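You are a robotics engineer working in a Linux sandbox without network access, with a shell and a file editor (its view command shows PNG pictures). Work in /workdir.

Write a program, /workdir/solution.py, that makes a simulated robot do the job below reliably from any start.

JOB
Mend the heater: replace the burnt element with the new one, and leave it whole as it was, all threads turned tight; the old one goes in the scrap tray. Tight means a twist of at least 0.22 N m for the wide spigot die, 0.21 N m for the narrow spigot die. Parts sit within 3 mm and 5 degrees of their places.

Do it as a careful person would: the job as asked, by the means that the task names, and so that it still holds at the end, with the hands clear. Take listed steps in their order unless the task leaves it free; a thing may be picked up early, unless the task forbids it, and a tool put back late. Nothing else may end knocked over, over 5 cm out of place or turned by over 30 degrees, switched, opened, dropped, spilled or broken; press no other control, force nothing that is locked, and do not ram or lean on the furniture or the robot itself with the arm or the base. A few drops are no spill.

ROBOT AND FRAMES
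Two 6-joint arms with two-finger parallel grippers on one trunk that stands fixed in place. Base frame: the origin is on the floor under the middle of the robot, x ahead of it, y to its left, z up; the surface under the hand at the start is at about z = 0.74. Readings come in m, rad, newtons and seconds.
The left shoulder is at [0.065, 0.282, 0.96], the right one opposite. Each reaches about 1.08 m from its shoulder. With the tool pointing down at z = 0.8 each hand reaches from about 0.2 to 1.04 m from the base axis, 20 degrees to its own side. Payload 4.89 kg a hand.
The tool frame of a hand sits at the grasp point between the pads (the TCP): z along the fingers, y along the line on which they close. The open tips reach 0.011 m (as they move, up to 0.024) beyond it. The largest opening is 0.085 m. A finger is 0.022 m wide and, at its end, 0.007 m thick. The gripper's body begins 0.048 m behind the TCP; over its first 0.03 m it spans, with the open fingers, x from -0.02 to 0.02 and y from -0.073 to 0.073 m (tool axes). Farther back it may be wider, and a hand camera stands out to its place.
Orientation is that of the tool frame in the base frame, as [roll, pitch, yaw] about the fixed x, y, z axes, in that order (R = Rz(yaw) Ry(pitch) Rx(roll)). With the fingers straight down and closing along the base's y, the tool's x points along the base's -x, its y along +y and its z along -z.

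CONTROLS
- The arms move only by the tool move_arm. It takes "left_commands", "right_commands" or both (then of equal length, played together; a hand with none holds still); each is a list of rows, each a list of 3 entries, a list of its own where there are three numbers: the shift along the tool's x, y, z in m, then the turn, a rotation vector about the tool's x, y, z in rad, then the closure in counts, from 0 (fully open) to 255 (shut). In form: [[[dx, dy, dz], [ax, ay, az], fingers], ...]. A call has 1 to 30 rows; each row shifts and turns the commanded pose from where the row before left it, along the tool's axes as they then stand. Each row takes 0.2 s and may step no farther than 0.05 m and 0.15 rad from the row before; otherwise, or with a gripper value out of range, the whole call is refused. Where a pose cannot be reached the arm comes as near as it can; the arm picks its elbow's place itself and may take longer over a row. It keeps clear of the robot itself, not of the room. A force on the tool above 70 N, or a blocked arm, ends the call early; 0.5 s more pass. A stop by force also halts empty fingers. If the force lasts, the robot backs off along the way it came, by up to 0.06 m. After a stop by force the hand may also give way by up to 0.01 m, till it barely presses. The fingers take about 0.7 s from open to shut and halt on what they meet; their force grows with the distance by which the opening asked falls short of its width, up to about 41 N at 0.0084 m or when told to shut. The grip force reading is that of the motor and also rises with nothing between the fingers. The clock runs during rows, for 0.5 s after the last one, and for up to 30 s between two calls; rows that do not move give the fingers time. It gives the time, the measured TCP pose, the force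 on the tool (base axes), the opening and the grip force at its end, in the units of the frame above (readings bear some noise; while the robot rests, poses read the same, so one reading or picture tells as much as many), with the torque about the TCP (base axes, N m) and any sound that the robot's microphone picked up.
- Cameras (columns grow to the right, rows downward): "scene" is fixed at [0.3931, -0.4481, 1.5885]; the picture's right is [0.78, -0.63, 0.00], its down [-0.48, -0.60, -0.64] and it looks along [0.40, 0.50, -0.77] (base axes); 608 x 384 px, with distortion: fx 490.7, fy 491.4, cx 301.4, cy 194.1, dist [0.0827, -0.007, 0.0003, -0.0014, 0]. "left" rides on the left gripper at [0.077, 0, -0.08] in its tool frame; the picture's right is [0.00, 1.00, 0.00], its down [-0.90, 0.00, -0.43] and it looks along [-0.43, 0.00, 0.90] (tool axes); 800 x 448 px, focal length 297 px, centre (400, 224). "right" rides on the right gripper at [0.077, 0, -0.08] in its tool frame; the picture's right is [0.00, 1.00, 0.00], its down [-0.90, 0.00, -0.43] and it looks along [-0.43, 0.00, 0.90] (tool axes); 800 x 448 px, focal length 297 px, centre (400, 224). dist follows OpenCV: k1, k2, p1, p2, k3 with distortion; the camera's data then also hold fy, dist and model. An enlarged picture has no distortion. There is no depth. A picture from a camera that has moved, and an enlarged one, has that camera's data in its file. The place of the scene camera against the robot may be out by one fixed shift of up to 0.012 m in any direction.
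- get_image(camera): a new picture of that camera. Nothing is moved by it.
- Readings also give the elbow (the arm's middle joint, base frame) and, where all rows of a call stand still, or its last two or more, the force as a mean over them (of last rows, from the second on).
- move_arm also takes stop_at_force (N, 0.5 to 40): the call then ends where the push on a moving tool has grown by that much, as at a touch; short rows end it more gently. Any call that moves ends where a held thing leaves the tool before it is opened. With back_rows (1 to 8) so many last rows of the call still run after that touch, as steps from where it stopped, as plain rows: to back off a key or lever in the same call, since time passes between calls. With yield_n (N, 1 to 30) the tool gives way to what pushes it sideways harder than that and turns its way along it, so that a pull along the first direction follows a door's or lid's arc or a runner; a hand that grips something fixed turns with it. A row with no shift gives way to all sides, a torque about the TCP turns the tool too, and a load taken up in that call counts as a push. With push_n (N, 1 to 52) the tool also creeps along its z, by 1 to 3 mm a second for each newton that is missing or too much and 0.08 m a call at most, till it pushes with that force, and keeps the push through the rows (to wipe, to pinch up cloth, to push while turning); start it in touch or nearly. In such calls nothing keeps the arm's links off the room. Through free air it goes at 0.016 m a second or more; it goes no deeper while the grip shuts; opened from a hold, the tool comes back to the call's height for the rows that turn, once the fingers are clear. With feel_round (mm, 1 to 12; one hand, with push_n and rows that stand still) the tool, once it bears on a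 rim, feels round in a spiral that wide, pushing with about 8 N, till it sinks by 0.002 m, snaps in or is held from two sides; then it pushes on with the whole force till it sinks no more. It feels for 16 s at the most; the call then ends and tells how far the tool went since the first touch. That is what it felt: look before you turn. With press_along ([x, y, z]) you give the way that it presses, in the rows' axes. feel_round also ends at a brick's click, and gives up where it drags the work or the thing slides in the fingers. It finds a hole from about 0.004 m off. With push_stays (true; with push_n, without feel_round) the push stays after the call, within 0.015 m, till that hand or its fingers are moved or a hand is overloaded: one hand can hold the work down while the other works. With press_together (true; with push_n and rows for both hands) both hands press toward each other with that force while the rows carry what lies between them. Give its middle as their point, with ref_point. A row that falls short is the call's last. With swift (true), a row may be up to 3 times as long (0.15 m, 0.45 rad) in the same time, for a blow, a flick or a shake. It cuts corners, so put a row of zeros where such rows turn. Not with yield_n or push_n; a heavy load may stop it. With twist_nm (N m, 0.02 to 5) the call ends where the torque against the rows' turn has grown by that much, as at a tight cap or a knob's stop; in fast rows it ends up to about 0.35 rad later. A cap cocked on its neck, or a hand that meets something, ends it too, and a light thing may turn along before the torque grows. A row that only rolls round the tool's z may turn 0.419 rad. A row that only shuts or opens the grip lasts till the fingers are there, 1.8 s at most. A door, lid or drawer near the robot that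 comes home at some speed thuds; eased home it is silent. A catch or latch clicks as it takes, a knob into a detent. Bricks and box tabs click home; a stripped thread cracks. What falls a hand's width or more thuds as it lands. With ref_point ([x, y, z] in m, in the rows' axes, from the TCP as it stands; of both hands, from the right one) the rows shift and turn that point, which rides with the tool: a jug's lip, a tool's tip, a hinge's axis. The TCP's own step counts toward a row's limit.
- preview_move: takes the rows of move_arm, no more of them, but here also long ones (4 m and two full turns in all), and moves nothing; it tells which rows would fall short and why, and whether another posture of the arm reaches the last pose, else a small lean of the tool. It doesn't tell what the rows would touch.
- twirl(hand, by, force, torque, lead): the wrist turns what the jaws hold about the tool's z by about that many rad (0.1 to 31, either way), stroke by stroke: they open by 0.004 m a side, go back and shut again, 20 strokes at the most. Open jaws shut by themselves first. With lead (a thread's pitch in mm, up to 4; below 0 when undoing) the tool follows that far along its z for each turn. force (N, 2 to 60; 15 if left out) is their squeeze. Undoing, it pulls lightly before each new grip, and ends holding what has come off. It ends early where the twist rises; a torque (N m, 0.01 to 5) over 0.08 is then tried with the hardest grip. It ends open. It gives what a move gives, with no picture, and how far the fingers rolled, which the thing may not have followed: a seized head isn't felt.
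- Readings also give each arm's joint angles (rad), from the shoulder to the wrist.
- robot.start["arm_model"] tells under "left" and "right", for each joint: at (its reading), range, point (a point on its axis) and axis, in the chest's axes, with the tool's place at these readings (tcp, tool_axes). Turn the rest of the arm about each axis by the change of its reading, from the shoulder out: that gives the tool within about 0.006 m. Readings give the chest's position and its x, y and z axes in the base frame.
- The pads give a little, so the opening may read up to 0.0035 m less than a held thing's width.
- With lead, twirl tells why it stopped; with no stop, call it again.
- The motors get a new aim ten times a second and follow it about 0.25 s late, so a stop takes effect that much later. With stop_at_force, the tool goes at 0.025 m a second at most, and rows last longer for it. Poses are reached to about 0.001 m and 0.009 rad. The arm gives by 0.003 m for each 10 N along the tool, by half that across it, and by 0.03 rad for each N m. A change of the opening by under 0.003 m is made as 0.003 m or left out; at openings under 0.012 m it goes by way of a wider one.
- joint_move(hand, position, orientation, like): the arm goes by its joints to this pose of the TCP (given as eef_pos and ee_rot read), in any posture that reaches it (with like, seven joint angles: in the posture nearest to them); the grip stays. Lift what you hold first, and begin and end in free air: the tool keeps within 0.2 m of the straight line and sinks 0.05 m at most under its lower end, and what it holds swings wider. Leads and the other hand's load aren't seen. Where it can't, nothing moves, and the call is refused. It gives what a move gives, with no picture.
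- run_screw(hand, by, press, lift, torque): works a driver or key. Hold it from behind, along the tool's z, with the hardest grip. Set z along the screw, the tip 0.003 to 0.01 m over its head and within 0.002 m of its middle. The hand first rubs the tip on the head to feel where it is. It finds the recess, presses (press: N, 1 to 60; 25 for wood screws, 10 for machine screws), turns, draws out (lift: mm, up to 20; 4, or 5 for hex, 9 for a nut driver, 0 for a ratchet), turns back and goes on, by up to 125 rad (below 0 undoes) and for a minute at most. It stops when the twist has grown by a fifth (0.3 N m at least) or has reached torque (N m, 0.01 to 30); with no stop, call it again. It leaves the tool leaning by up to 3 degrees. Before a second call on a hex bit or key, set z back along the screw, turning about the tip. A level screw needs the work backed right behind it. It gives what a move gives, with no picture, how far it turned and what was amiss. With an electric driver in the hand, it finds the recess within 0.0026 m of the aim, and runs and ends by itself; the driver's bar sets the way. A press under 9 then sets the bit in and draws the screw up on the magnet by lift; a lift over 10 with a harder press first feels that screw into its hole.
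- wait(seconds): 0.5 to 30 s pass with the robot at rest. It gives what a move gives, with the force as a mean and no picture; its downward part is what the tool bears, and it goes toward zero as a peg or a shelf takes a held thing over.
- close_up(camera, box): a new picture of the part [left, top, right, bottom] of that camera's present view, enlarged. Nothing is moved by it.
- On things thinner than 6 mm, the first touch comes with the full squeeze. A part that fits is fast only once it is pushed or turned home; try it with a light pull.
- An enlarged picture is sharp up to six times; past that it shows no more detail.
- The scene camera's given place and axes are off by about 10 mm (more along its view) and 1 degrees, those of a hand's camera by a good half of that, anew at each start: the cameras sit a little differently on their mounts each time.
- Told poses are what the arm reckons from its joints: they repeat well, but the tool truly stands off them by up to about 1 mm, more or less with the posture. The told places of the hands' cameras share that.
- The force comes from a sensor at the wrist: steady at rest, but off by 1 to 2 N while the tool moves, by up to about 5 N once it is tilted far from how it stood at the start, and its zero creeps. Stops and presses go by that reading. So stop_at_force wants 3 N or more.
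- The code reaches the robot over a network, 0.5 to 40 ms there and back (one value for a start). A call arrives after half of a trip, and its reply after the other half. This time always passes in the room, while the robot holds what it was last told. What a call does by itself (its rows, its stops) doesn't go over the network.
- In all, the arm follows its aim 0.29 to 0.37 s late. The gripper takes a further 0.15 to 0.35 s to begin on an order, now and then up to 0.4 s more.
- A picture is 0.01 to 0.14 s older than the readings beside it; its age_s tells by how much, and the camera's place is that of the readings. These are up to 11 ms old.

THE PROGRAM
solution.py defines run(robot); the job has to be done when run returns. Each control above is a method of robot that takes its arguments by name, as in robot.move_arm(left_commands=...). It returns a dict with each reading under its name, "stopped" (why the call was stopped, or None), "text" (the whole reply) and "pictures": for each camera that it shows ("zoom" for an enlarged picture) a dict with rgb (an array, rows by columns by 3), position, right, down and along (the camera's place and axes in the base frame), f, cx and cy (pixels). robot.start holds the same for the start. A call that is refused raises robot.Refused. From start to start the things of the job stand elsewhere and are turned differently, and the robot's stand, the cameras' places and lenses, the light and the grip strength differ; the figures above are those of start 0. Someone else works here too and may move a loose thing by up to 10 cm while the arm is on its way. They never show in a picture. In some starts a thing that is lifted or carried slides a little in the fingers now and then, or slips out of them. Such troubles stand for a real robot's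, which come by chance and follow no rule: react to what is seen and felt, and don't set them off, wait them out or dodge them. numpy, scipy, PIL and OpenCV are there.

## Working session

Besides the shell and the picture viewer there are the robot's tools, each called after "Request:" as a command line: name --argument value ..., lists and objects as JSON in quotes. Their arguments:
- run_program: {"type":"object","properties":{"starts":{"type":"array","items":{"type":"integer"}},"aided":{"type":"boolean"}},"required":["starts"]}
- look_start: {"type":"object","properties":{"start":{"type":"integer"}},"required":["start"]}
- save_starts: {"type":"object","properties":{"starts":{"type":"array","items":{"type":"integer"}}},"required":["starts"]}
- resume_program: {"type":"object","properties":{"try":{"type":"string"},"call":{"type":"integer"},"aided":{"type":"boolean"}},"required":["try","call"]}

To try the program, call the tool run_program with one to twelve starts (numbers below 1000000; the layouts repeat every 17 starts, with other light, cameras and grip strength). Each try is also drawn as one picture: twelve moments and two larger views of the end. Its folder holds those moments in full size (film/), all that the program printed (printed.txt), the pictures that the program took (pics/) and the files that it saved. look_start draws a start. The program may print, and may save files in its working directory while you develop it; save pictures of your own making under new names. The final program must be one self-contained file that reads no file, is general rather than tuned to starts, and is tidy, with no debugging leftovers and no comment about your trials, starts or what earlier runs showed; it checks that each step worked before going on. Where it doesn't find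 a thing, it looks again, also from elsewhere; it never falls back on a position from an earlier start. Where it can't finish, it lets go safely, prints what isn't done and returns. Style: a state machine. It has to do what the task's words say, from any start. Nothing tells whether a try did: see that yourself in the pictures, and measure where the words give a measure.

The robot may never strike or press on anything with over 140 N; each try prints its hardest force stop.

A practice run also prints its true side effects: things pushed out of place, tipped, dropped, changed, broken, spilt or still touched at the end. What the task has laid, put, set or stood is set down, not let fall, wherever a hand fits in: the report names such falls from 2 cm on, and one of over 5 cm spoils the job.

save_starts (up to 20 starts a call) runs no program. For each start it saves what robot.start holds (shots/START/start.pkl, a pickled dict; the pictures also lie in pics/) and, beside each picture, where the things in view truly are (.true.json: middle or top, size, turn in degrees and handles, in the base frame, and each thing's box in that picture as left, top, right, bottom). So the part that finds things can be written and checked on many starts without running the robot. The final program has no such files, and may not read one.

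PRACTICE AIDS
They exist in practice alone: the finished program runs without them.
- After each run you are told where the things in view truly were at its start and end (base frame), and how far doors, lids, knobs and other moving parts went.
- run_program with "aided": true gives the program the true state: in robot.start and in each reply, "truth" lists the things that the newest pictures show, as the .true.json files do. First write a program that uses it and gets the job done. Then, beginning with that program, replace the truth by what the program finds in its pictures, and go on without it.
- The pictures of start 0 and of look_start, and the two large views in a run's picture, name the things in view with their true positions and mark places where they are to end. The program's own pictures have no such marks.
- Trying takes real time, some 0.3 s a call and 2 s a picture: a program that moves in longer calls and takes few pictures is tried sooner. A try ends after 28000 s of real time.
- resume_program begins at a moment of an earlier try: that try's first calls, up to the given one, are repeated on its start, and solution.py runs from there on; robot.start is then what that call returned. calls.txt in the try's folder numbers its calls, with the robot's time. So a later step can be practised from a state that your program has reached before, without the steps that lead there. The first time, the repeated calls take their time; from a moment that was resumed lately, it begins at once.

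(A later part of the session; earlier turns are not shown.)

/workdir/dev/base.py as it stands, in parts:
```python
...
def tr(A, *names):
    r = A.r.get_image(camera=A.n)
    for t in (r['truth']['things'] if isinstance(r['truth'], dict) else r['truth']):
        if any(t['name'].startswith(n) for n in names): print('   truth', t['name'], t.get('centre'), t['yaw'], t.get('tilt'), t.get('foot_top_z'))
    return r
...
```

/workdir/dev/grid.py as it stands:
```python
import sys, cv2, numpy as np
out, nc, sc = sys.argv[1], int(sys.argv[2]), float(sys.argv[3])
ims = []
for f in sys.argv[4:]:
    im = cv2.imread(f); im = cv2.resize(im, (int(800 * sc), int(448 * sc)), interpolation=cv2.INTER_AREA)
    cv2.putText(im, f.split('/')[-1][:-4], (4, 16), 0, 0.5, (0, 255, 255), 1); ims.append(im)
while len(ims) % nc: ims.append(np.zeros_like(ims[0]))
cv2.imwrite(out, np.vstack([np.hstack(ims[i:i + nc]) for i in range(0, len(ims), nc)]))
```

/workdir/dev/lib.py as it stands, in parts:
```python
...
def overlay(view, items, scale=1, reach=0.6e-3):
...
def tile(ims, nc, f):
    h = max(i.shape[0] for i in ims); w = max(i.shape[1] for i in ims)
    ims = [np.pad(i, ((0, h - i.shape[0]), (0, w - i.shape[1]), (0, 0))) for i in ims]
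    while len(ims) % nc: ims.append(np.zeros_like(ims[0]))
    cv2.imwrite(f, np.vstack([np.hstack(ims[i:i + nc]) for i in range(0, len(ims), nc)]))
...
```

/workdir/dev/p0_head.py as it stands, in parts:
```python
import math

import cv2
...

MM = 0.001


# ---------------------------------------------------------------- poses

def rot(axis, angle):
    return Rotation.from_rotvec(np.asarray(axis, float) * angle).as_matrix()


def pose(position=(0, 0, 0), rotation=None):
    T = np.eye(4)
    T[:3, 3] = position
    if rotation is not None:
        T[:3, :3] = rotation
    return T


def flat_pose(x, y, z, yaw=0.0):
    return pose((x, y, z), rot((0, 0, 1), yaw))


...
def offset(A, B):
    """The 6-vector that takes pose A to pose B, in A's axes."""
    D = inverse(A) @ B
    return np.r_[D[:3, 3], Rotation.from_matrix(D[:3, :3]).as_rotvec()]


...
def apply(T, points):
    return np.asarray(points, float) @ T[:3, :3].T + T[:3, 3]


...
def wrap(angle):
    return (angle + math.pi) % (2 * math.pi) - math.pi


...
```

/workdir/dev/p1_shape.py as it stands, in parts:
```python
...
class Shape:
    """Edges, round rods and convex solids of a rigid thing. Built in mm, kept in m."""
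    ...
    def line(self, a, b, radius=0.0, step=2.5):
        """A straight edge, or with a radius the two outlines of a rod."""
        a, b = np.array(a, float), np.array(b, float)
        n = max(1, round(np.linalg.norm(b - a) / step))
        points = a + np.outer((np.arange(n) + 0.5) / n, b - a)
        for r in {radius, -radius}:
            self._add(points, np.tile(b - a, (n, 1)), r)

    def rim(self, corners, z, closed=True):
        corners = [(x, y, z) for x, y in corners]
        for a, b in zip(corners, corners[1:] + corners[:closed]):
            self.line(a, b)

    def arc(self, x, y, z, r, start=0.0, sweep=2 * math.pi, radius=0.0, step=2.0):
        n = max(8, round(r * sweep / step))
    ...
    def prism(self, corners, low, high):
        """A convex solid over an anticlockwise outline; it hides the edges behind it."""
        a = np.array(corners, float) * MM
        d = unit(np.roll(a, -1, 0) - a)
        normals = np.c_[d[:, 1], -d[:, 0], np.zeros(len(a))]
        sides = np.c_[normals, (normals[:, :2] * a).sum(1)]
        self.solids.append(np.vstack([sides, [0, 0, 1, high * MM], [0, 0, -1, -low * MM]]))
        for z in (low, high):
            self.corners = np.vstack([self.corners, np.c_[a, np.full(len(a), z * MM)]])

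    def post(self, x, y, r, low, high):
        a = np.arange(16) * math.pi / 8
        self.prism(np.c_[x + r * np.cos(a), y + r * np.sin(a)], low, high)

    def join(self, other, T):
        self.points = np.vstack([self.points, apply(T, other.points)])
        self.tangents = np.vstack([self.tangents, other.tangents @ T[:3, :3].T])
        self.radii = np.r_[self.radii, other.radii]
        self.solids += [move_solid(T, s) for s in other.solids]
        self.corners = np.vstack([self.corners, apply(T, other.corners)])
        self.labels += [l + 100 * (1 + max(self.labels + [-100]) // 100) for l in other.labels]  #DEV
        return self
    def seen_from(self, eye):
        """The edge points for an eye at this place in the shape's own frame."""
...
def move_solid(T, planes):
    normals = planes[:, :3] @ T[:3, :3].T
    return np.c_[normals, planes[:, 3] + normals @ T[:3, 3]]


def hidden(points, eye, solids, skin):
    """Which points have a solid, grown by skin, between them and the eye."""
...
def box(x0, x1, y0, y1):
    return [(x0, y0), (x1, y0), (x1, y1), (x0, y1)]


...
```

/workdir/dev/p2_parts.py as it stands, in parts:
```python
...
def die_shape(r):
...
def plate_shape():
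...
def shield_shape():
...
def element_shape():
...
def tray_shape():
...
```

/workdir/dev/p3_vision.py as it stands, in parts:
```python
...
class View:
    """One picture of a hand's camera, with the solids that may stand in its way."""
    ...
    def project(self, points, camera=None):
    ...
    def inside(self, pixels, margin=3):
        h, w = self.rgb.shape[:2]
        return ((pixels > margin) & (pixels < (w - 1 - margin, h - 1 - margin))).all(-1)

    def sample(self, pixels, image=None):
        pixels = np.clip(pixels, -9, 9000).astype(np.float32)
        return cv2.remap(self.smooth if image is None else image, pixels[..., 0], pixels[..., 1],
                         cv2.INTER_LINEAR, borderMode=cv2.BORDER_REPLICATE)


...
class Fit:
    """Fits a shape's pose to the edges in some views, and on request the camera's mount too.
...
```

```bash
cd /workdir && python3 - <<'E'
import json,glob,math
for s in range(17):
    T={}
    for f in glob.glob(f'shots/{s}/pics/*.true.json'):
        for t in json.load(open(f))['things']: T[t['name']]=t
    w=T['wide spigot die']['centre']; l=T.get('rework kit leaflet'); e=T['element']; b=T.get('rework kit board'); tr=T['scrap tray']
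    a=math.radians(e['yaw']); bl=(e['centre'][0]+.075*math.cos(a)-w[0], e['centre'][1]+.075*math.sin(a)-w[1])
    print(s,w,T['grooved plate half']['yaw'],'leaf',l and ([round(l['centre'][i]-w[i],3) for i in (0,1)],l['size'],l['yaw']),'block %.3f %.3f'%bl,e['yaw'],e['tilt'],e['foot_top_z'],'tray',[round(tr['centre'][i]-w[i],3) for i in (0,1)],tr['yaw'],'board',b and [round(b['centre'][i]-w[i],3) for i in (0,1)])
E
python3 dev/grid.py /tmp/b.png 4 0.5 $(for i in 0 2 3 5 7 9 10 11 12 13 14 16; do echo shots/$i/pics/000_scene.png; done)
```

```text
0 [0.784, 0.04, 0.819] -90.0 leaf None block 0.042 -0.241 107.0 0 [0.748, 0.772] tray [-0.085, -0.243] -90.0 board None
1 [0.684, 0.04, 0.819] -90.0 leaf ([0.293, 0.039], [0.42, 0.193, 0.265], -90.0) block 0.067 -0.206 87.0 0 [0.748, 0.772] tray [-0.085, -0.243] -90.0 board [0.01, 0.002]
2 [0.634, 0.04, 0.819] -90.0 leaf ([0.291, 0.004], [0.42, 0.193, 0.265], -88.0) block 0.162 -0.245 126.0 7 [0.737, 0.776] tray [-0.085, -0.243] -90.0 board [0.01, 0.002]
3 [0.684, 0.04, 0.819] -90.0 leaf None block 0.136 -0.237 70.0 0 [0.748, 0.772] tray [-0.085, -0.243] -90.0 board [0.01, 0.002]
4 [0.734, 0.04, 0.819] -90.0 leaf None block 0.209 -0.256 36.0 0 [0.748, 0.772] tray [-0.085, -0.243] -90.0 board [0.01, 0.002]
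5 [0.734, 0.04, 0.819] -90.0 leaf None block 0.071 -0.229 62.0 0 [0.748, 0.772] tray [-0.085, -0.243] -90.0 board [0.01, 0.002]
6 [0.684, 0.04, 0.819] -90.0 leaf None block 0.111 -0.265 -179.0 0 [0.748, 0.772] tray [0.013, -0.255] -108.0 board [0.01, 0.002]
7 [0.684, 0.04, 0.819] -90.0 leaf None block 0.148 -0.249 53.0 0 [0.748, 0.772] tray [-0.085, -0.243] -90.0 board [0.01, 0.002]
8 [0.784, 0.04, 0.819] -90.0 leaf None block 0.052 -0.295 -116.0 0 [0.748, 0.772] tray [-0.085, -0.243] -90.0 board None
9 [0.784, 0.04, 0.819] -90.0 leaf None block 0.144 -0.264 -17.0 0 [0.748, 0.772] tray [-0.085, -0.243] -90.0 board [0.01, 0.002]
10 [0.784, 0.04, 0.819] -90.0 leaf None block 0.140 -0.257 159.0 5 [0.737, 0.777] tray [-0.085, -0.243] -90.0 board [0.01, 0.002]
11 [0.734, -0.01, 0.819] -90.0 leaf None block 0.108 -0.312 -47.0 0 [0.748, 0.772] tray [-0.085, -0.243] -90.0 board [0.01, 0.002]
12 [0.884, 0.04, 0.819] -90.0 leaf None block 0.043 -0.293 -77.0 0 [0.748, 0.772] tray [-0.085, -0.243] -90.0 board None
13 [0.684, -0.06, 0.819] -90.0 leaf None block 0.084 -0.275 -95.0 0 [0.748, 0.772] tray [-0.085, -0.243] -90.0 board [0.01, 0.002]
14 [0.734, 0.04, 0.819] -90.0 leaf None block 0.102 -0.268 164.0 0 [0.748, 0.772] tray [-0.095, 0.018] 98.0 board [0.01, 0.002]
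15 [0.634, -0.01, 0.819] -90.0 leaf ([0.28, 0.002], [0.42, 0.193, 0.265], -90.0) block 0.083 -0.180 78.0 0 [0.748, 0.772] tray [-0.085, -0.243] -90.0 board [0.01, 0.002]
16 [0.684, -0.06, 0.819] -90.0 leaf None block 0.017 -0.281 -110.0 0 [0.748, 0.772] tray [-0.085, -0.243] -90.0 board [0.01, 0.002]
```

View /tmp/b.png

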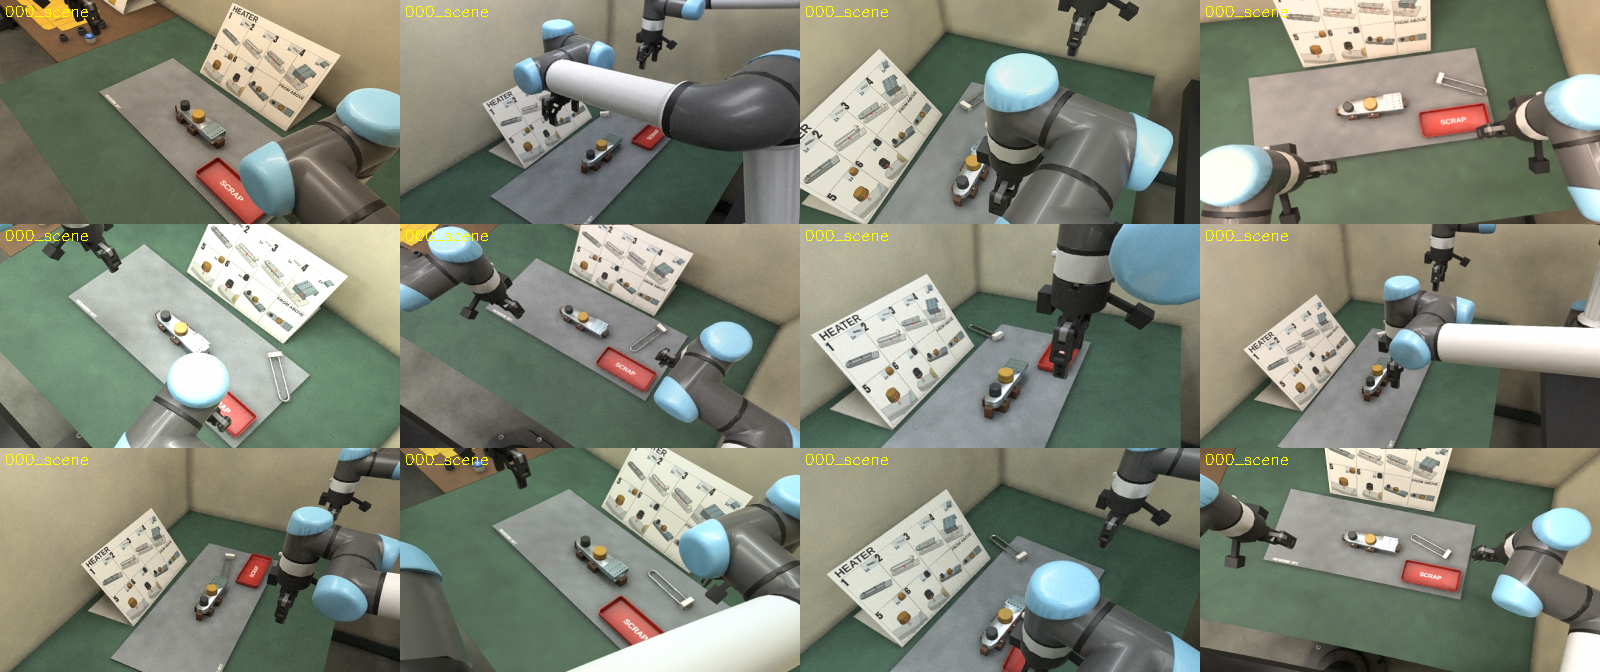

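```bash
cd /workdir
cat > /tmp/ik.py <<'E'
exec(open('/workdir/dev/lib.py').read())
def down(yaw): return rot((0,0,1),yaw)@np.diag([-1.,1,-1])
for st in (1,12):
  s=pickle.load(open(f'/workdir/shots/{st}/start.pkl','rb'))
  print(s['chest position'], s['left_eef_pos'], s['right_eef_pos'])
  for side in ('left','right'):
    m=s['arm_model'][side]; at=np.array(m['at']); P=np.array(m['point'])+s['chest position']; A=np.array(m['axis'])
    T0=pose(np.array(m['tcp'])+s['chest position'], np.array(m['tool_axes']).T)
    print(side, offset(T0,pose(s[side+'_eef_pos'],Rotation.from_euler('xyz',s[side+'_ee_rot']).as_matrix())))
    def fk(q):
        T=np.eye(4); J=[]
        for p,a,d in zip(P,A,q-at):
            J.append((apply(T,p),T[:3,:3]@a)); R=rot(a,d); T=T@pose(p-R@p,R)
        T=T@T0
        return T,np.array([np.r_[np.cross(a,T[:3,3]-p),a] for p,a in J]).T
    def ik(G):
        q=at.copy()
        for i in range(200):
            T,J=fk(q); e=np.r_[G[:3,3]-T[:3,3],Rotation.from_matrix(G[:3,:3]@T[:3,:3].T).as_rotvec()]
            d=J.T@np.linalg.solve(J@J.T+1e-5*np.eye(6),e); q=q+d/max(1,abs(d).max()/.4); q[3]=max(q[3],.035)
        return q,np.linalg.norm(e[:3])
    for y in ((0.04,0.06,0.106) if side=='left' else (-0.028,)):
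        for z in (0.817,0.84,0.86,0.88,0.90):
            q,e=ik(pose((0.884,y,z),down(0))); print(side,y,z,q.round(2),round(e*1000,1))
E
python3 /tmp/ik.py
```

```text
[-0.0002, -0.0001, 0.96] [0.6167, 0.2582, 1.0341] [0.6192, -0.2286, 1.0188]
left [-0.0001 -0.      0.0001  0.0002  0.0006  0.0002]
left 0.04 0.817 [0.28 1.27 0.   0.36 1.63 1.57 0.28] 0.0
left 0.04 0.84 [0.28 1.27 0.   0.31 1.58 1.57 0.28] 0.0
left 0.04 0.86 [0.28 1.27 0.   0.26 1.53 1.57 0.28] 0.0
left 0.04 0.88 [0.28 1.29 0.   0.17 1.46 1.57 0.28] 0.0
left 0.04 0.9 [0.28 1.31 0.   0.06 1.38 1.57 0.28] 61.0
left 0.06 0.817 [0.26 1.23 0.   0.46 1.69 1.57 0.26] 0.0
left 0.06 0.84 [0.26 1.21 0.   0.42 1.64 1.57 0.26] 0.0
left 0.06 0.86 [0.26 1.21 0.   0.38 1.59 1.57 0.26] 0.0
left 0.06 0.88 [0.26 1.21 0.   0.33 1.54 1.57 0.26] 0.0
left 0.06 0.9 [0.26 1.22 0.   0.26 1.48 1.57 0.26] 0.0
left 0.106 0.817 [0.21 1.15 0.   0.62 1.77 1.57 0.21] 0.0
left 0.106 0.84 [0.21 1.13 0.   0.59 1.72 1.57 0.21] 0.0
left 0.106 0.86 [0.21 1.12 0.   0.56 1.68 1.57 0.21] 0.0
left 0.106 0.88 [0.21 1.11 0.   0.53 1.64 1.57 0.21] 0.0
left 0.106 0.9 [0.21 1.11 0.   0.49 1.59 1.57 0.21] 0.0
right [-0.0002 -0.0001 -0.0001  0.0008  0.0005 -0.0007]
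right -0.028 0.817 [0.3  1.31 0.   0.28 1.59 1.57 0.3 ] 0.0
right -0.028 0.84 [0.3  1.31 0.   0.22 1.53 1.57 0.3 ] 0.0
right -0.028 0.86 [0.3  1.33 0.   0.13 1.46 1.57 0.3 ] 0.0
right -0.028 0.88 [0.3  1.17 0.   0.4  1.57 1.57 0.3 ] 113.0
right -0.028 0.9 [0.3  1.22 0.   0.23 1.45 1.57 0.3 ] 147.6
[0.0001, -0.0, 0.96] [0.6099, 0.2348, 1.0525] [0.5829, -0.249, 1.0433]
left [-0.     -0.0001  0.0001 -0.0001  0.0003  0.0012]
left 0.04 0.817 [0.28 1.27 0.   0.36 1.64 1.57 0.28] 0.0
left 0.04 0.84 [0.28 1.27 0.   0.32 1.58 1.57 0.28] 0.0
left 0.04 0.86 [0.28 1.27 0.   0.26 1.53 1.57 0.28] 0.0
left 0.04 0.88 [0.28 1.28 0.   0.18 1.46 1.57 0.28] 0.0
left 0.04 0.9 [0.28 1.36 0.   0.04 1.33 1.57 0.28] 36.0
left 0.06 0.817 [0.26 1.22 0.   0.46 1.69 1.57 0.26] 0.0
left 0.06 0.84 [0.26 1.21 0.   0.43 1.64 1.57 0.26] 0.0
left 0.06 0.86 [0.26 1.21 0.   0.39 1.59 1.57 0.26] 0.0
left 0.06 0.88 [0.26 1.21 0.   0.34 1.54 1.57 0.26] 0.0
left 0.06 0.9 [0.26 1.22 0.   0.27 1.48 1.57 0.26] 0.0
left 0.106 0.817 [0.21 1.14 0.   0.62 1.77 1.57 0.21] 0.0
left 0.106 0.84 [0.21 1.13 0.   0.6  1.72 1.57 0.21] 0.0
left 0.106 0.86 [0.21 1.12 0.   0.57 1.68 1.57 0.21] 0.0
left 0.106 0.88 [0.21 1.11 0.   0.53 1.64 1.57 0.21] 0.0
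left 0.106 0.9 [0.21 1.1  0.   0.49 1.59 1.57 0.21] 0.0
right [-0.      0.0003 -0.0001 -0.      0.0001  0.0006]
right -0.028 0.817 [0.3  1.31 0.   0.29 1.6  1.57 0.3 ] 0.0
right -0.028 0.84 [0.3  1.31 0.   0.23 1.54 1.57 0.3 ] 0.0
right -0.028 0.86 [0.3  1.33 0.   0.14 1.47 1.57 0.3 ] 0.0
right -0.028 0.88 [0.3  1.37 0.   0.04 1.37 1.57 0.3 ] 3.7
right -0.028 0.9 [0.3  1.22 0.   0.24 1.45 1.57 0.3 ] 146.7
```

```bash
cd /workdir && python3 - <<'E'
s=open('dev/p2_parts.py').read()
s+='''

def leaflet_shape():
    """A card that stands like a tent. The origin is the middle of its front foot; x points back."""
    s = Shape()
    s.line((0, -210, 0), (0, 210, 0), step=6)
    for y in (-210, 210):
        s.line((0, y, 0), (72, y, 199), step=4)
    s.join(Shape().prism([(0, 0), (193, 0), (96, 265)], -210, 210), pose(rotation=rot(X, math.pi / 2)))
    return s


@functools.lru_cache(maxsize=None)
def hand_shape(gap):
    """The gripper, its camera and the wrist in the tool frame, at an opening in whole mm."""
    s, side = Shape(), Shape()
    y, tip = gap / 2, tip_reach(gap * MM) / MM
    for half_width, outline in (
            (11, [(y, tip), (y, tip - 38), (y + 7.5, tip - 38), (y + 7.5, tip)]),
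            (14, [(y + 3, tip - 24), (y + 3, tip - 58), (y + 31, tip - 58), (y + 31, tip - 46), (y + 10, tip - 24)]),
            (20, [(y + 18, tip - 45), (8, -80), (8, -100), (68, -100), (68, -84), (y + 31, tip - 48)])):
        for corners in (outline, [(-a, b) for a, b in outline[::-1]]):
            side.block(corners, -half_width, half_width)
    s.join(side, pose(rotation=np.array([Y, Z, X]).T))
    s.block(box(-20, 20, -42, 42), -80, -48)
    s.block(box(52, 116, -26, 26), -140, -68)
    ring = np.arange(12) * math.pi / 6
    s.block(np.c_[np.cos(ring), np.sin(ring)] * 50, -260, -80)
    return s


def tip_reach(gap):
    """How far the fingertips stand beyond the tool point."""
    return np.interp(gap, GAPS, TIP_REACHES)
'''
open('dev/p2_parts.py','w').write(s)
s=open('dev/p1_shape.py').read()
s=s.replace('''        for z in (low, high):
            self.corners = np.vstack([self.corners, np.c_[a, np.full(len(a), z * MM)]])

''','''        for z in (low, high):
            self.corners = np.vstack([self.corners, np.c_[a, np.full(len(a), z * MM)]])
        return self

    def block(self, corners, low, high):
        """A prism with all its edges."""
        corners = [tuple(c) for c in corners]
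        for z in (low, high):
            self.rim(corners, z, step=6)
        for x, y in corners:
            self.line((x, y, low), (x, y, high), step=6)
        self.prism(corners, low, high)

''').replace('''    def rim(self, corners, z, closed=True):''','''    def rim(self, corners, z, closed=True, step=2.5):''').replace('''            self.line(a, b)

''','''            self.line(a, b, step=step)

''')
open('dev/p1_shape.py','w').write(s)
s=open('dev/p0_head.py').read()
s=s.replace('import math\n','import functools\nimport math\n').replace('MM = 0.001\n','''MM = 0.001
X, Y, Z = np.eye(3)

# The gripper: closure counts, the openings they give, and the fingertips' reach beyond the tool point.
CLOSURES = (255, 200, 160, 140, 120, 100, 80, 40, 0)
GAPS = np.array([0, 18.5, 31.2, 38.5, 45.1, 52.4, 58.3, 72.4, 85.1]) * MM
TIP_REACHES = np.array([24.2, 24.1, 23.6, 22.8, 21.7, 20.4, 19.4, 15.5, 10.9]) * MM
''')
open('dev/p0_head.py','w').write(s)
s=open('dev/p3_vision.py').read()
s+='''

def edge_maps(view, xs, ys, z):
    """How strongly the level plane at z shows an edge near each grid point, for 8 directions."""
    cell = xs[1] - xs[0]
    grid = np.stack([*np.meshgrid(xs, ys), np.full((len(ys), len(xs)), z)], -1)
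    pixels = view.project(grid)
    blur = 0.3 * cell * view.focal[0] / np.linalg.norm(view.eye - grid.mean((0, 1)))
    flat = view.sample(pixels, cv2.GaussianBlur(view.smooth, (0, 0), max(blur, 0.3)))
    gx, gy = (cv2.Sobel(flat, cv2.CV_32F, *d) / 4 for d in ((1, 0), (0, 1)))
    slopes = [np.linalg.norm(gy * math.cos(a) - gx * math.sin(a), axis=2) for a in np.arange(8) * math.pi / 8]
    maps = []
    for k in range(8):
        clear = np.maximum(slopes[k] - 1.2 * slopes[(k + 4) % 8], 0) ** 2
        near = cv2.dilate(clear / (clear + 12.0 ** 2), np.ones((3, 3)))
        maps.append(np.where(view.inside(pixels), near - 0.6 * cv2.blur(near, (13, 13)), 0.1).astype(np.float32))
    return maps


def search(view, shape, centre, radius, sweep=2 * math.pi, cell=2 * MM):
    """Yields the likeliest poses of a shape that lies level within a radius of the centre."""
    middle = shape.points.mean(0) * (1, 1, 0)
    points = shape.seen_from(middle + Z)
    keep = np.abs(shape.tangents[:, 2]) < 0.3
    for side in (X, Y, -X, -Y):
        eye = middle + Z + 0.5 * side
        keep &= ~hidden(shape.seen_from(eye), eye, shape.solids, -0.4 * MM)
    chosen = np.random.default_rng(0).permutation(np.flatnonzero(keep))[:90]
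    points, tangents = points[chosen] - middle, shape.tangents[chosen]
    size = np.linalg.norm(points[:, :2], axis=1).max()
    pad, n = math.ceil(size / cell) + 1, math.ceil(radius / cell)
    xs, ys = (c + np.arange(-n - pad, n + pad + 1) * cell for c in centre[:2])
    levels = np.round(points[:, 2] / (3 * MM))
    maps = {k: edge_maps(view, xs, ys, centre[2] + points[levels == k, 2].mean()) for k in set(levels)}
    turns = max(1, math.ceil(sweep * size / (2.5 * cell)))
    best, best_yaw = np.full((2, 2 * n + 1, 2 * n + 1), -1e9, np.float32)
    for yaw in np.arange(turns) * sweep / turns:
        spots = np.round(points @ rot(Z, yaw).T / cell).astype(int) + pad
        ways = np.round((np.arctan2(tangents[:, 1], tangents[:, 0]) + yaw) * 8 / math.pi).astype(int) % 8
        score = sum(maps[k][w][j:j + 2 * n + 1, i:i + 2 * n + 1] for k, w, (i, j, _) in zip(levels, ways, spots))
        best_yaw[score > best] = yaw
        best = np.maximum(best, score)
    peaks = np.argwhere((best == cv2.dilate(best, np.ones((7, 7)))) & (best > 0.2 * len(points)))
    for j, i in sorted(peaks, key=lambda p: -best[tuple(p)])[:40]:
        view.score = best[j, i] / len(points)  #DEV
        yield flat_pose(xs[i + pad], ys[j + pad], centre[2], best_yaw[j, i]) @ pose(-middle)
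'''
open('dev/p3_vision.py','w').write(s)
E
cat > dev/t2.py <<'E'
exec(open('/workdir/dev/lib.py').read())
import json,time
S = Shape().join(die_shape(20), pose((0, 0, 0.024))).join(die_shape(15), pose((0.066, 0, 0.024))).join(shield_shape(), pose((-0.068, 0, 0.0075))).join(plate_shape(), pose((0, 0, 0.014)))
E_, TR, LF = element_shape(), tray_shape(), leaflet_shape()
ims=[]
for st in range(17):
    s=pickle.load(open(f'/workdir/shots/{st}/start.pkl','rb')); T={}
    for f in glob.glob(f'/workdir/shots/{st}/pics/*.true.json'):
        for t in json.load(open(f))['things']: T[t['name']]=t
    w=T['wide spigot die']['centre']; e=T['element']; a=math.radians(e['yaw']); tr=T['scrap tray']
    true={'heater':flat_pose(w[0],w[1],.78,math.pi/2),'el':flat_pose(e['centre'][0]+.075*math.cos(a),e['centre'][1]+.075*math.sin(a),.75,a+math.pi),'tray':flat_pose(*tr['centre'][:2],.75,math.radians(tr['yaw'])),'leaf':flat_pose(w[0]+.19,w[1]+.02,.74,0)}
    for side,names in (('right',('heater','el','tray','leaf')),('left',('heater',))):
        tool=pose(s[side+'_eef_pos'],Rotation.from_euler('xyz',s[side+'_ee_rot']).as_matrix())
        h=hand_shape(85); v=View(s['pictures'][side],np.eye(4),[move_solid(tool,p) for p in h.solids[:6]]); out=[];its=[]
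        for n in names:
            sh={'heater':S,'el':E_,'tray':TR,'leaf':LF}[n]; t0=time.time(); res=[]
            for k,c in enumerate(search(v,sh,(.75,-.05,true[n][2,3]),.35,math.pi if n=='tray' else 2*math.pi)):
                if k>=5: break
                f=Fit(sh,c,[v],[.006,.006,.005,.015,.015,.05],reach=.005); d=offset(true[n],f.pose)
                res.append((np.linalg.norm(d[:2])<(.04 if n=='leaf' else .02) and abs(wrap(d[5]*(2 if n=='tray' else 1)))<.2,k,v.score,f.quality,f.share,f.pose))
            good=max([r for r in res if r[0]],key=lambda r:r[3],default=None); bad=max([r for r in res if not r[0]],key=lambda r:r[3],default=None)
            out.append(n+' '+' | '.join('--' if r is None else '#%d s%.2f q%.2f v%.2f'%r[1:5] for r in (good,bad))+' %.1fs'%(time.time()-t0))
            if good: its.append((sh,good[5]))
        print(st,side[0],' ; '.join(out),flush=True)
        if side=='right' and st in (1,2,4,12):
            im=overlay(v,its)
            for p in v.project(apply(tool,h.points[h.points[:,2]>-.1])): 
                if abs(p).max()<2000: cv2.circle(im,(int(p[0]),int(p[1])),1,(255,255,0),-1)
            ims.append(im)
tile(ims,2,'/tmp/a.png')
E
python3 dev/t2.py
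```

```text
Traceback (most recent call last):
  File "/workdir/dev/t2.py", line 17, in <module>
    for k,c in enumerate(search(v,sh,(.75,-.05,true[n][2,3]),.35,math.pi if n=='tray' else 2*math.pi)):
               ~~~~~~~~~^^^^^^^^^^^^^^^^^^^^^^^^^^^^^^^^^^^^^^^^^^^^^^^^^^^^^^^^^^^^^^^^^^^^^^^^^^^^^^
  File "/workdir/dev/p3_vision.py", line 178, in search
    size = np.linalg.norm(points[:, :2], axis=1).max()
ValueError: zero-size array to reduction operation maximum which has no identity
```

View /tmp/a.png

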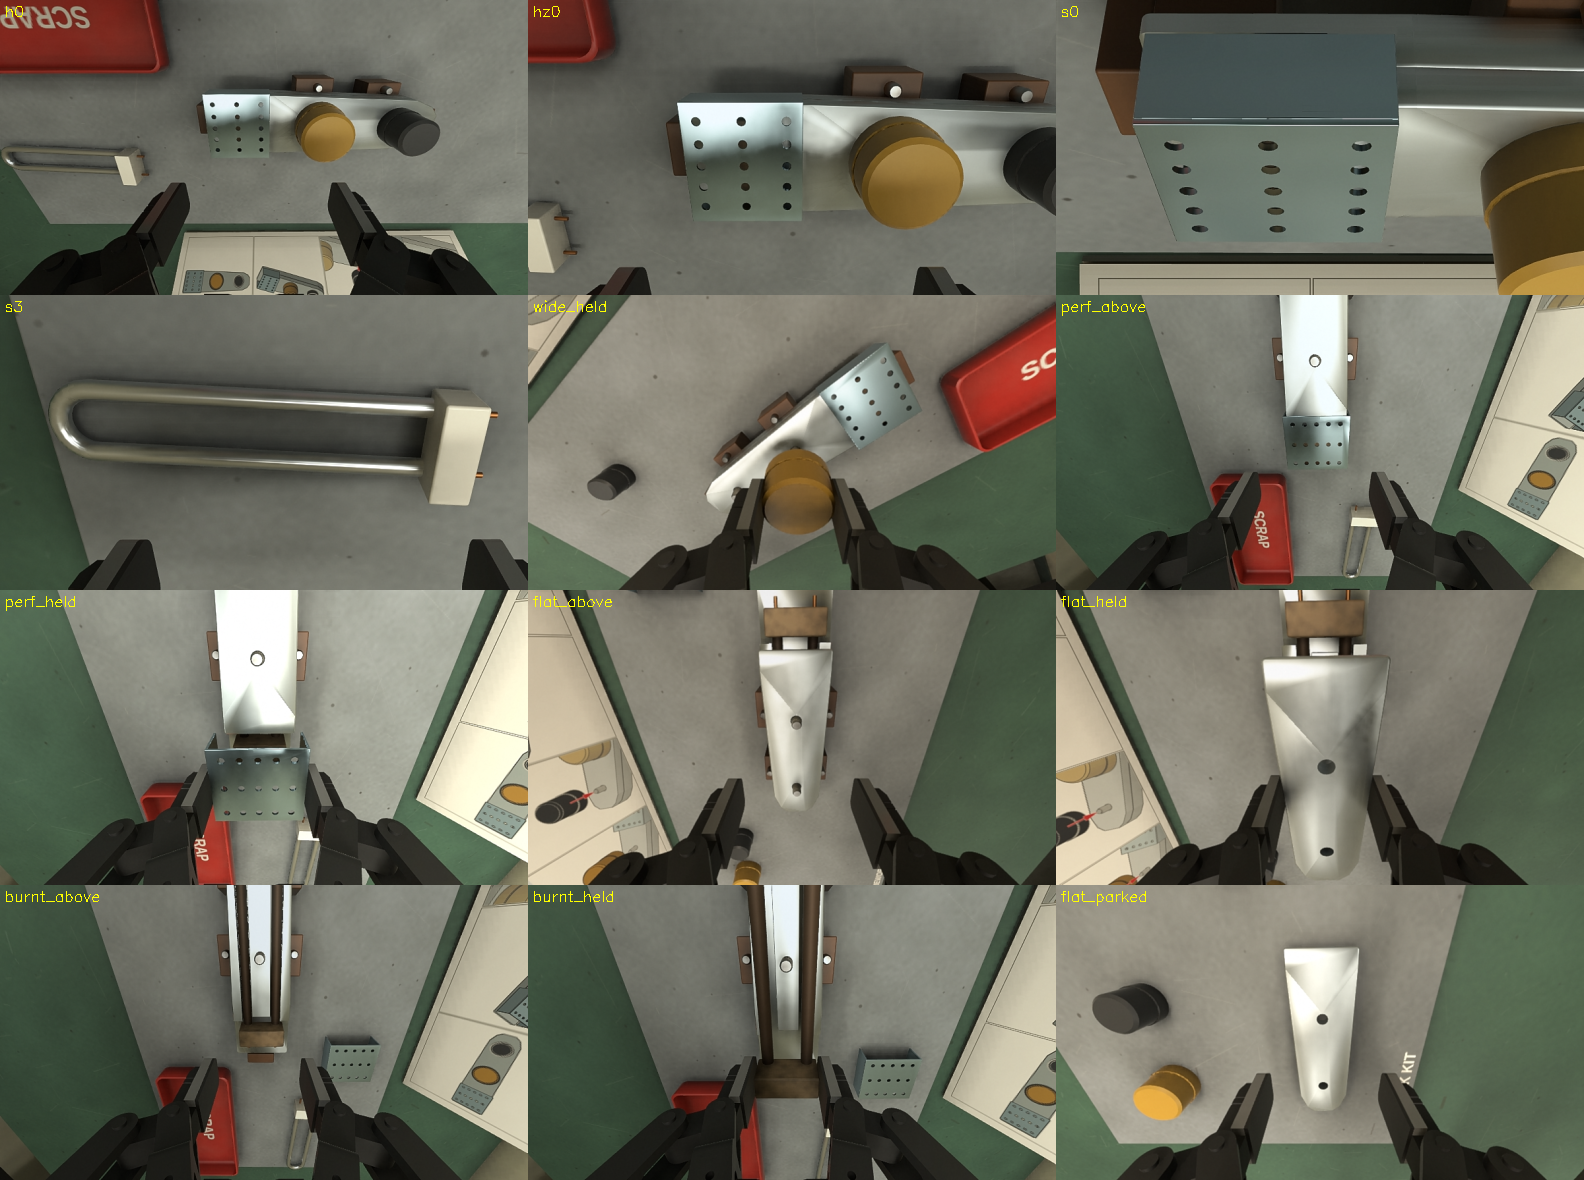

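```bash
cd /workdir && sed -i 's/eye = middle + Z + 0.5 \* side/eye = middle + Z + 0.3 * side/' dev/p3_vision.py && rm /tmp/a.png && python3 dev/t2.py
```

```text
0 r heater #1 s0.32 q0.63 v0.40 | #4 s0.31 q0.18 v0.72 1.0s ; el #0 s0.56 q0.48 v0.78 | #3 s0.44 q0.42 v0.10 0.6s ; tray #0 s0.55 q0.62 v0.83 | #2 s0.50 q0.38 v0.83 0.4s ; leaf -- | #0 s0.63 q0.62 v0.66 0.7s
0 l heater #0 s0.50 q0.68 v0.71 | #2 s0.32 q0.21 v0.71 1.2s
1 r heater #0 s0.58 q0.81 v0.69 | #1 s0.41 q0.33 v0.68 1.2s ; el #0 s0.57 q0.63 v0.87 | #2 s0.47 q0.50 v0.86 0.7s ; tray #1 s0.52 q0.71 v0.78 | #2 s0.46 q0.38 v0.78 0.4s ; leaf -- | #1 s0.68 q0.71 v0.55 0.8s
1 l heater #0 s0.51 q0.71 v0.71 | #2 s0.32 q0.24 v0.60 1.1s
2 r heater #0 s0.60 q0.78 v0.69 | #1 s0.41 q0.34 v0.69 1.1s ; el #0 s0.50 q0.53 v0.88 | #2 s0.42 q0.41 v0.26 0.6s ; tray #1 s0.52 q0.86 v0.67 | #4 s0.42 q0.37 v0.62 0.3s ; leaf #1 s0.66 q0.72 v0.89 | #3 s0.64 q0.83 v0.48 0.7s
2 l heater #0 s0.57 q0.79 v0.74 | #4 s0.32 q0.21 v0.32 1.0s
3 r heater #0 s0.54 q0.71 v0.69 | #3 s0.31 q0.26 v0.51 1.0s ; el #0 s0.56 q0.50 v0.86 | #2 s0.46 q0.44 v0.91 0.6s ; tray #0 s0.52 q0.57 v0.78 | #4 s0.40 q0.37 v0.66 0.4s ; leaf -- | #4 s0.58 q0.55 v0.72 0.7s
3 l heater #0 s0.40 q0.50 v0.65 | #3 s0.28 q0.17 v0.67 0.9s
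4 r heater #0 s0.55 q0.78 v0.69 | #2 s0.37 q0.35 v0.69 0.9s ; el #0 s0.54 q0.68 v0.86 | #3 s0.44 q0.47 v0.86 0.6s ; tray #1 s0.53 q0.76 v0.78 | #0 s0.53 q0.65 v0.78 0.4s ; leaf -- | #1 s0.68 q0.58 v0.67 0.8s
4 l heater #0 s0.41 q0.62 v0.49 | #1 s0.30 q0.26 v0.56 1.1s
5 r heater #0 s0.51 q0.63 v0.59 | #3 s0.33 q0.27 v0.18 1.2s ; el #0 s0.57 q0.53 v0.86 | #1 s0.49 q0.56 v0.02 0.8s ; tray #0 s0.53 q0.47 v0.78 | #1 s0.53 q0.42 v0.78 0.4s ; leaf -- | #1 s0.67 q0.62 v0.74 0.8s
5 l heater #0 s0.38 q0.70 v0.49 | #1 s0.33 q0.24 v0.61 1.1s
6 r heater #0 s0.52 q0.57 v0.68 | #2 s0.34 q0.27 v0.69 1.0s ; el #0 s0.49 q0.54 v0.84 | #1 s0.45 q0.00 v0.00 0.6s ; tray #3 s0.46 q0.43 v0.75 | #1 s0.47 q0.39 v0.82 0.3s ; leaf -- | #1 s0.68 q0.55 v0.70 0.7s
6 l heater #0 s0.53 q0.78 v0.69 | #2 s0.35 q0.39 v0.69 1.0s
7 r heater #0 s0.49 q0.61 v0.56 | #1 s0.35 q0.22 v0.63 1.0s ; el #0 s0.53 q0.66 v0.86 | #2 s0.44 q0.73 v0.04 0.6s ; tray #1 s0.53 q0.47 v0.78 | #4 s0.45 q0.34 v0.78 0.3s ; leaf -- | #1 s0.67 q0.59 v0.74 0.7s
7 l heater #0 s0.54 q0.74 v0.72 | #1 s0.34 q0.24 v0.72 1.0s
8 r heater #0 s0.45 q0.77 v0.35 | #2 s0.33 q0.54 v0.22 0.9s ; el #0 s0.56 q0.63 v0.87 | #2 s0.43 q0.56 v0.86 0.6s ; tray #0 s0.54 q0.59 v0.78 | #4 s0.43 q0.27 v0.83 0.3s ; leaf -- | #1 s0.67 q0.99 v0.76 0.7s
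8 l heater #3 s0.28 q0.50 v0.37 | #0 s0.30 q0.22 v0.52 1.0s
9 r heater #0 s0.41 q0.57 v0.52 | #2 s0.31 q0.19 v0.68 1.0s ; el #0 s0.48 q0.39 v0.86 | #1 s0.43 q0.00 v0.00 0.6s ; tray #0 s0.52 q0.53 v0.83 | #3 s0.47 q0.40 v0.83 0.3s ; leaf -- | #1 s0.68 q0.95 v0.71 0.7s
9 l heater #0 s0.40 q0.68 v0.47 | #3 s0.30 q0.21 v0.59 1.0s
10 r heater #0 s0.52 q0.66 v0.63 | #2 s0.35 q0.29 v0.64 0.9s ; el #2 s0.43 q0.46 v0.84 | #4 s0.42 q0.54 v0.87 0.5s ; tray #0 s0.56 q0.53 v0.78 | #1 s0.56 q0.44 v0.78 0.3s ; leaf -- | #0 s0.66 q0.68 v0.69 0.6s
10 l heater #0 s0.34 q0.48 v0.57 | #1 s0.29 q0.36 v0.25 0.9s
11 r heater #0 s0.47 q0.57 v0.69 | #2 s0.30 q0.20 v0.69 0.9s ; el #0 s0.49 q0.52 v0.87 | #4 s0.41 q0.34 v0.87 0.5s ; tray #1 s0.53 q0.46 v0.78 | #3 s0.37 q0.31 v0.72 0.3s ; leaf -- | #1 s0.68 q0.52 v0.83 0.6s
11 l heater #0 s0.52 q0.72 v0.55 | #4 s0.30 q0.17 v0.72 0.8s
12 r heater -- | #0 s0.37 q0.23 v0.07 0.8s ; el #0 s0.51 q0.82 v0.87 | #3 s0.46 q0.40 v0.87 0.5s ; tray #0 s0.57 q0.61 v0.73 | #4 s0.42 q0.51 v0.60 0.3s ; leaf -- | #0 s0.68 q0.69 v0.52 0.6s
12 l heater #3 s0.30 q0.58 v0.25 | #4 s0.28 q0.23 v0.67 0.8s
13 r heater #0 s0.44 q0.87 v0.43 | #4 s0.36 q0.31 v0.73 0.8s ; el #0 s0.60 q0.70 v0.87 | #4 s0.45 q0.47 v0.08 0.5s ; tray #0 s0.57 q0.60 v0.72 | #1 s0.54 q0.77 v0.72 0.3s ; leaf -- | #3 s0.68 q0.48 v0.82 0.6s
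13 l heater #0 s0.44 q0.56 v0.71 | #3 s0.28 q0.18 v0.71 0.8s
14 r heater #0 s0.55 q0.71 v0.58 | #1 s0.39 q0.24 v0.62 0.8s ; el #0 s0.48 q0.59 v0.84 | #3 s0.43 q0.48 v0.83 0.5s ; tray #0 s0.55 q0.59 v0.83 | #4 s0.43 q0.33 v0.72 0.3s ; leaf -- | #0 s0.65 q0.47 v0.90 0.7s
14 l heater #0 s0.40 q0.76 v0.50 | #3 s0.32 q0.22 v0.68 0.9s
15 r heater #0 s0.54 q0.69 v0.69 | #4 s0.33 q0.31 v0.60 1.0s ; el #1 s0.49 q0.56 v0.75 | #4 s0.43 q0.50 v0.01 0.5s ; tray #0 s0.55 q0.45 v0.78 | #3 s0.50 q0.46 v0.67 0.3s ; leaf -- | #0 s0.69 q0.56 v0.70 0.6s
15 l heater #0 s0.55 q0.74 v0.72 | #4 s0.33 q0.24 v0.70 0.8s
16 r heater #0 s0.47 q0.59 v0.58 | #1 s0.37 q0.19 v0.73 0.9s ; el #0 s0.57 q0.44 v0.86 | #1 s0.45 q0.33 v0.87 0.5s ; tray #0 s0.53 q0.57 v0.83 | #1 s0.50 q0.53 v0.83 0.3s ; leaf -- | #4 s0.61 q0.96 v0.37 0.6s
16 l heater #0 s0.48 q0.63 v0.69 | #3 s0.29 q0.22 v0.69 0.8s
```

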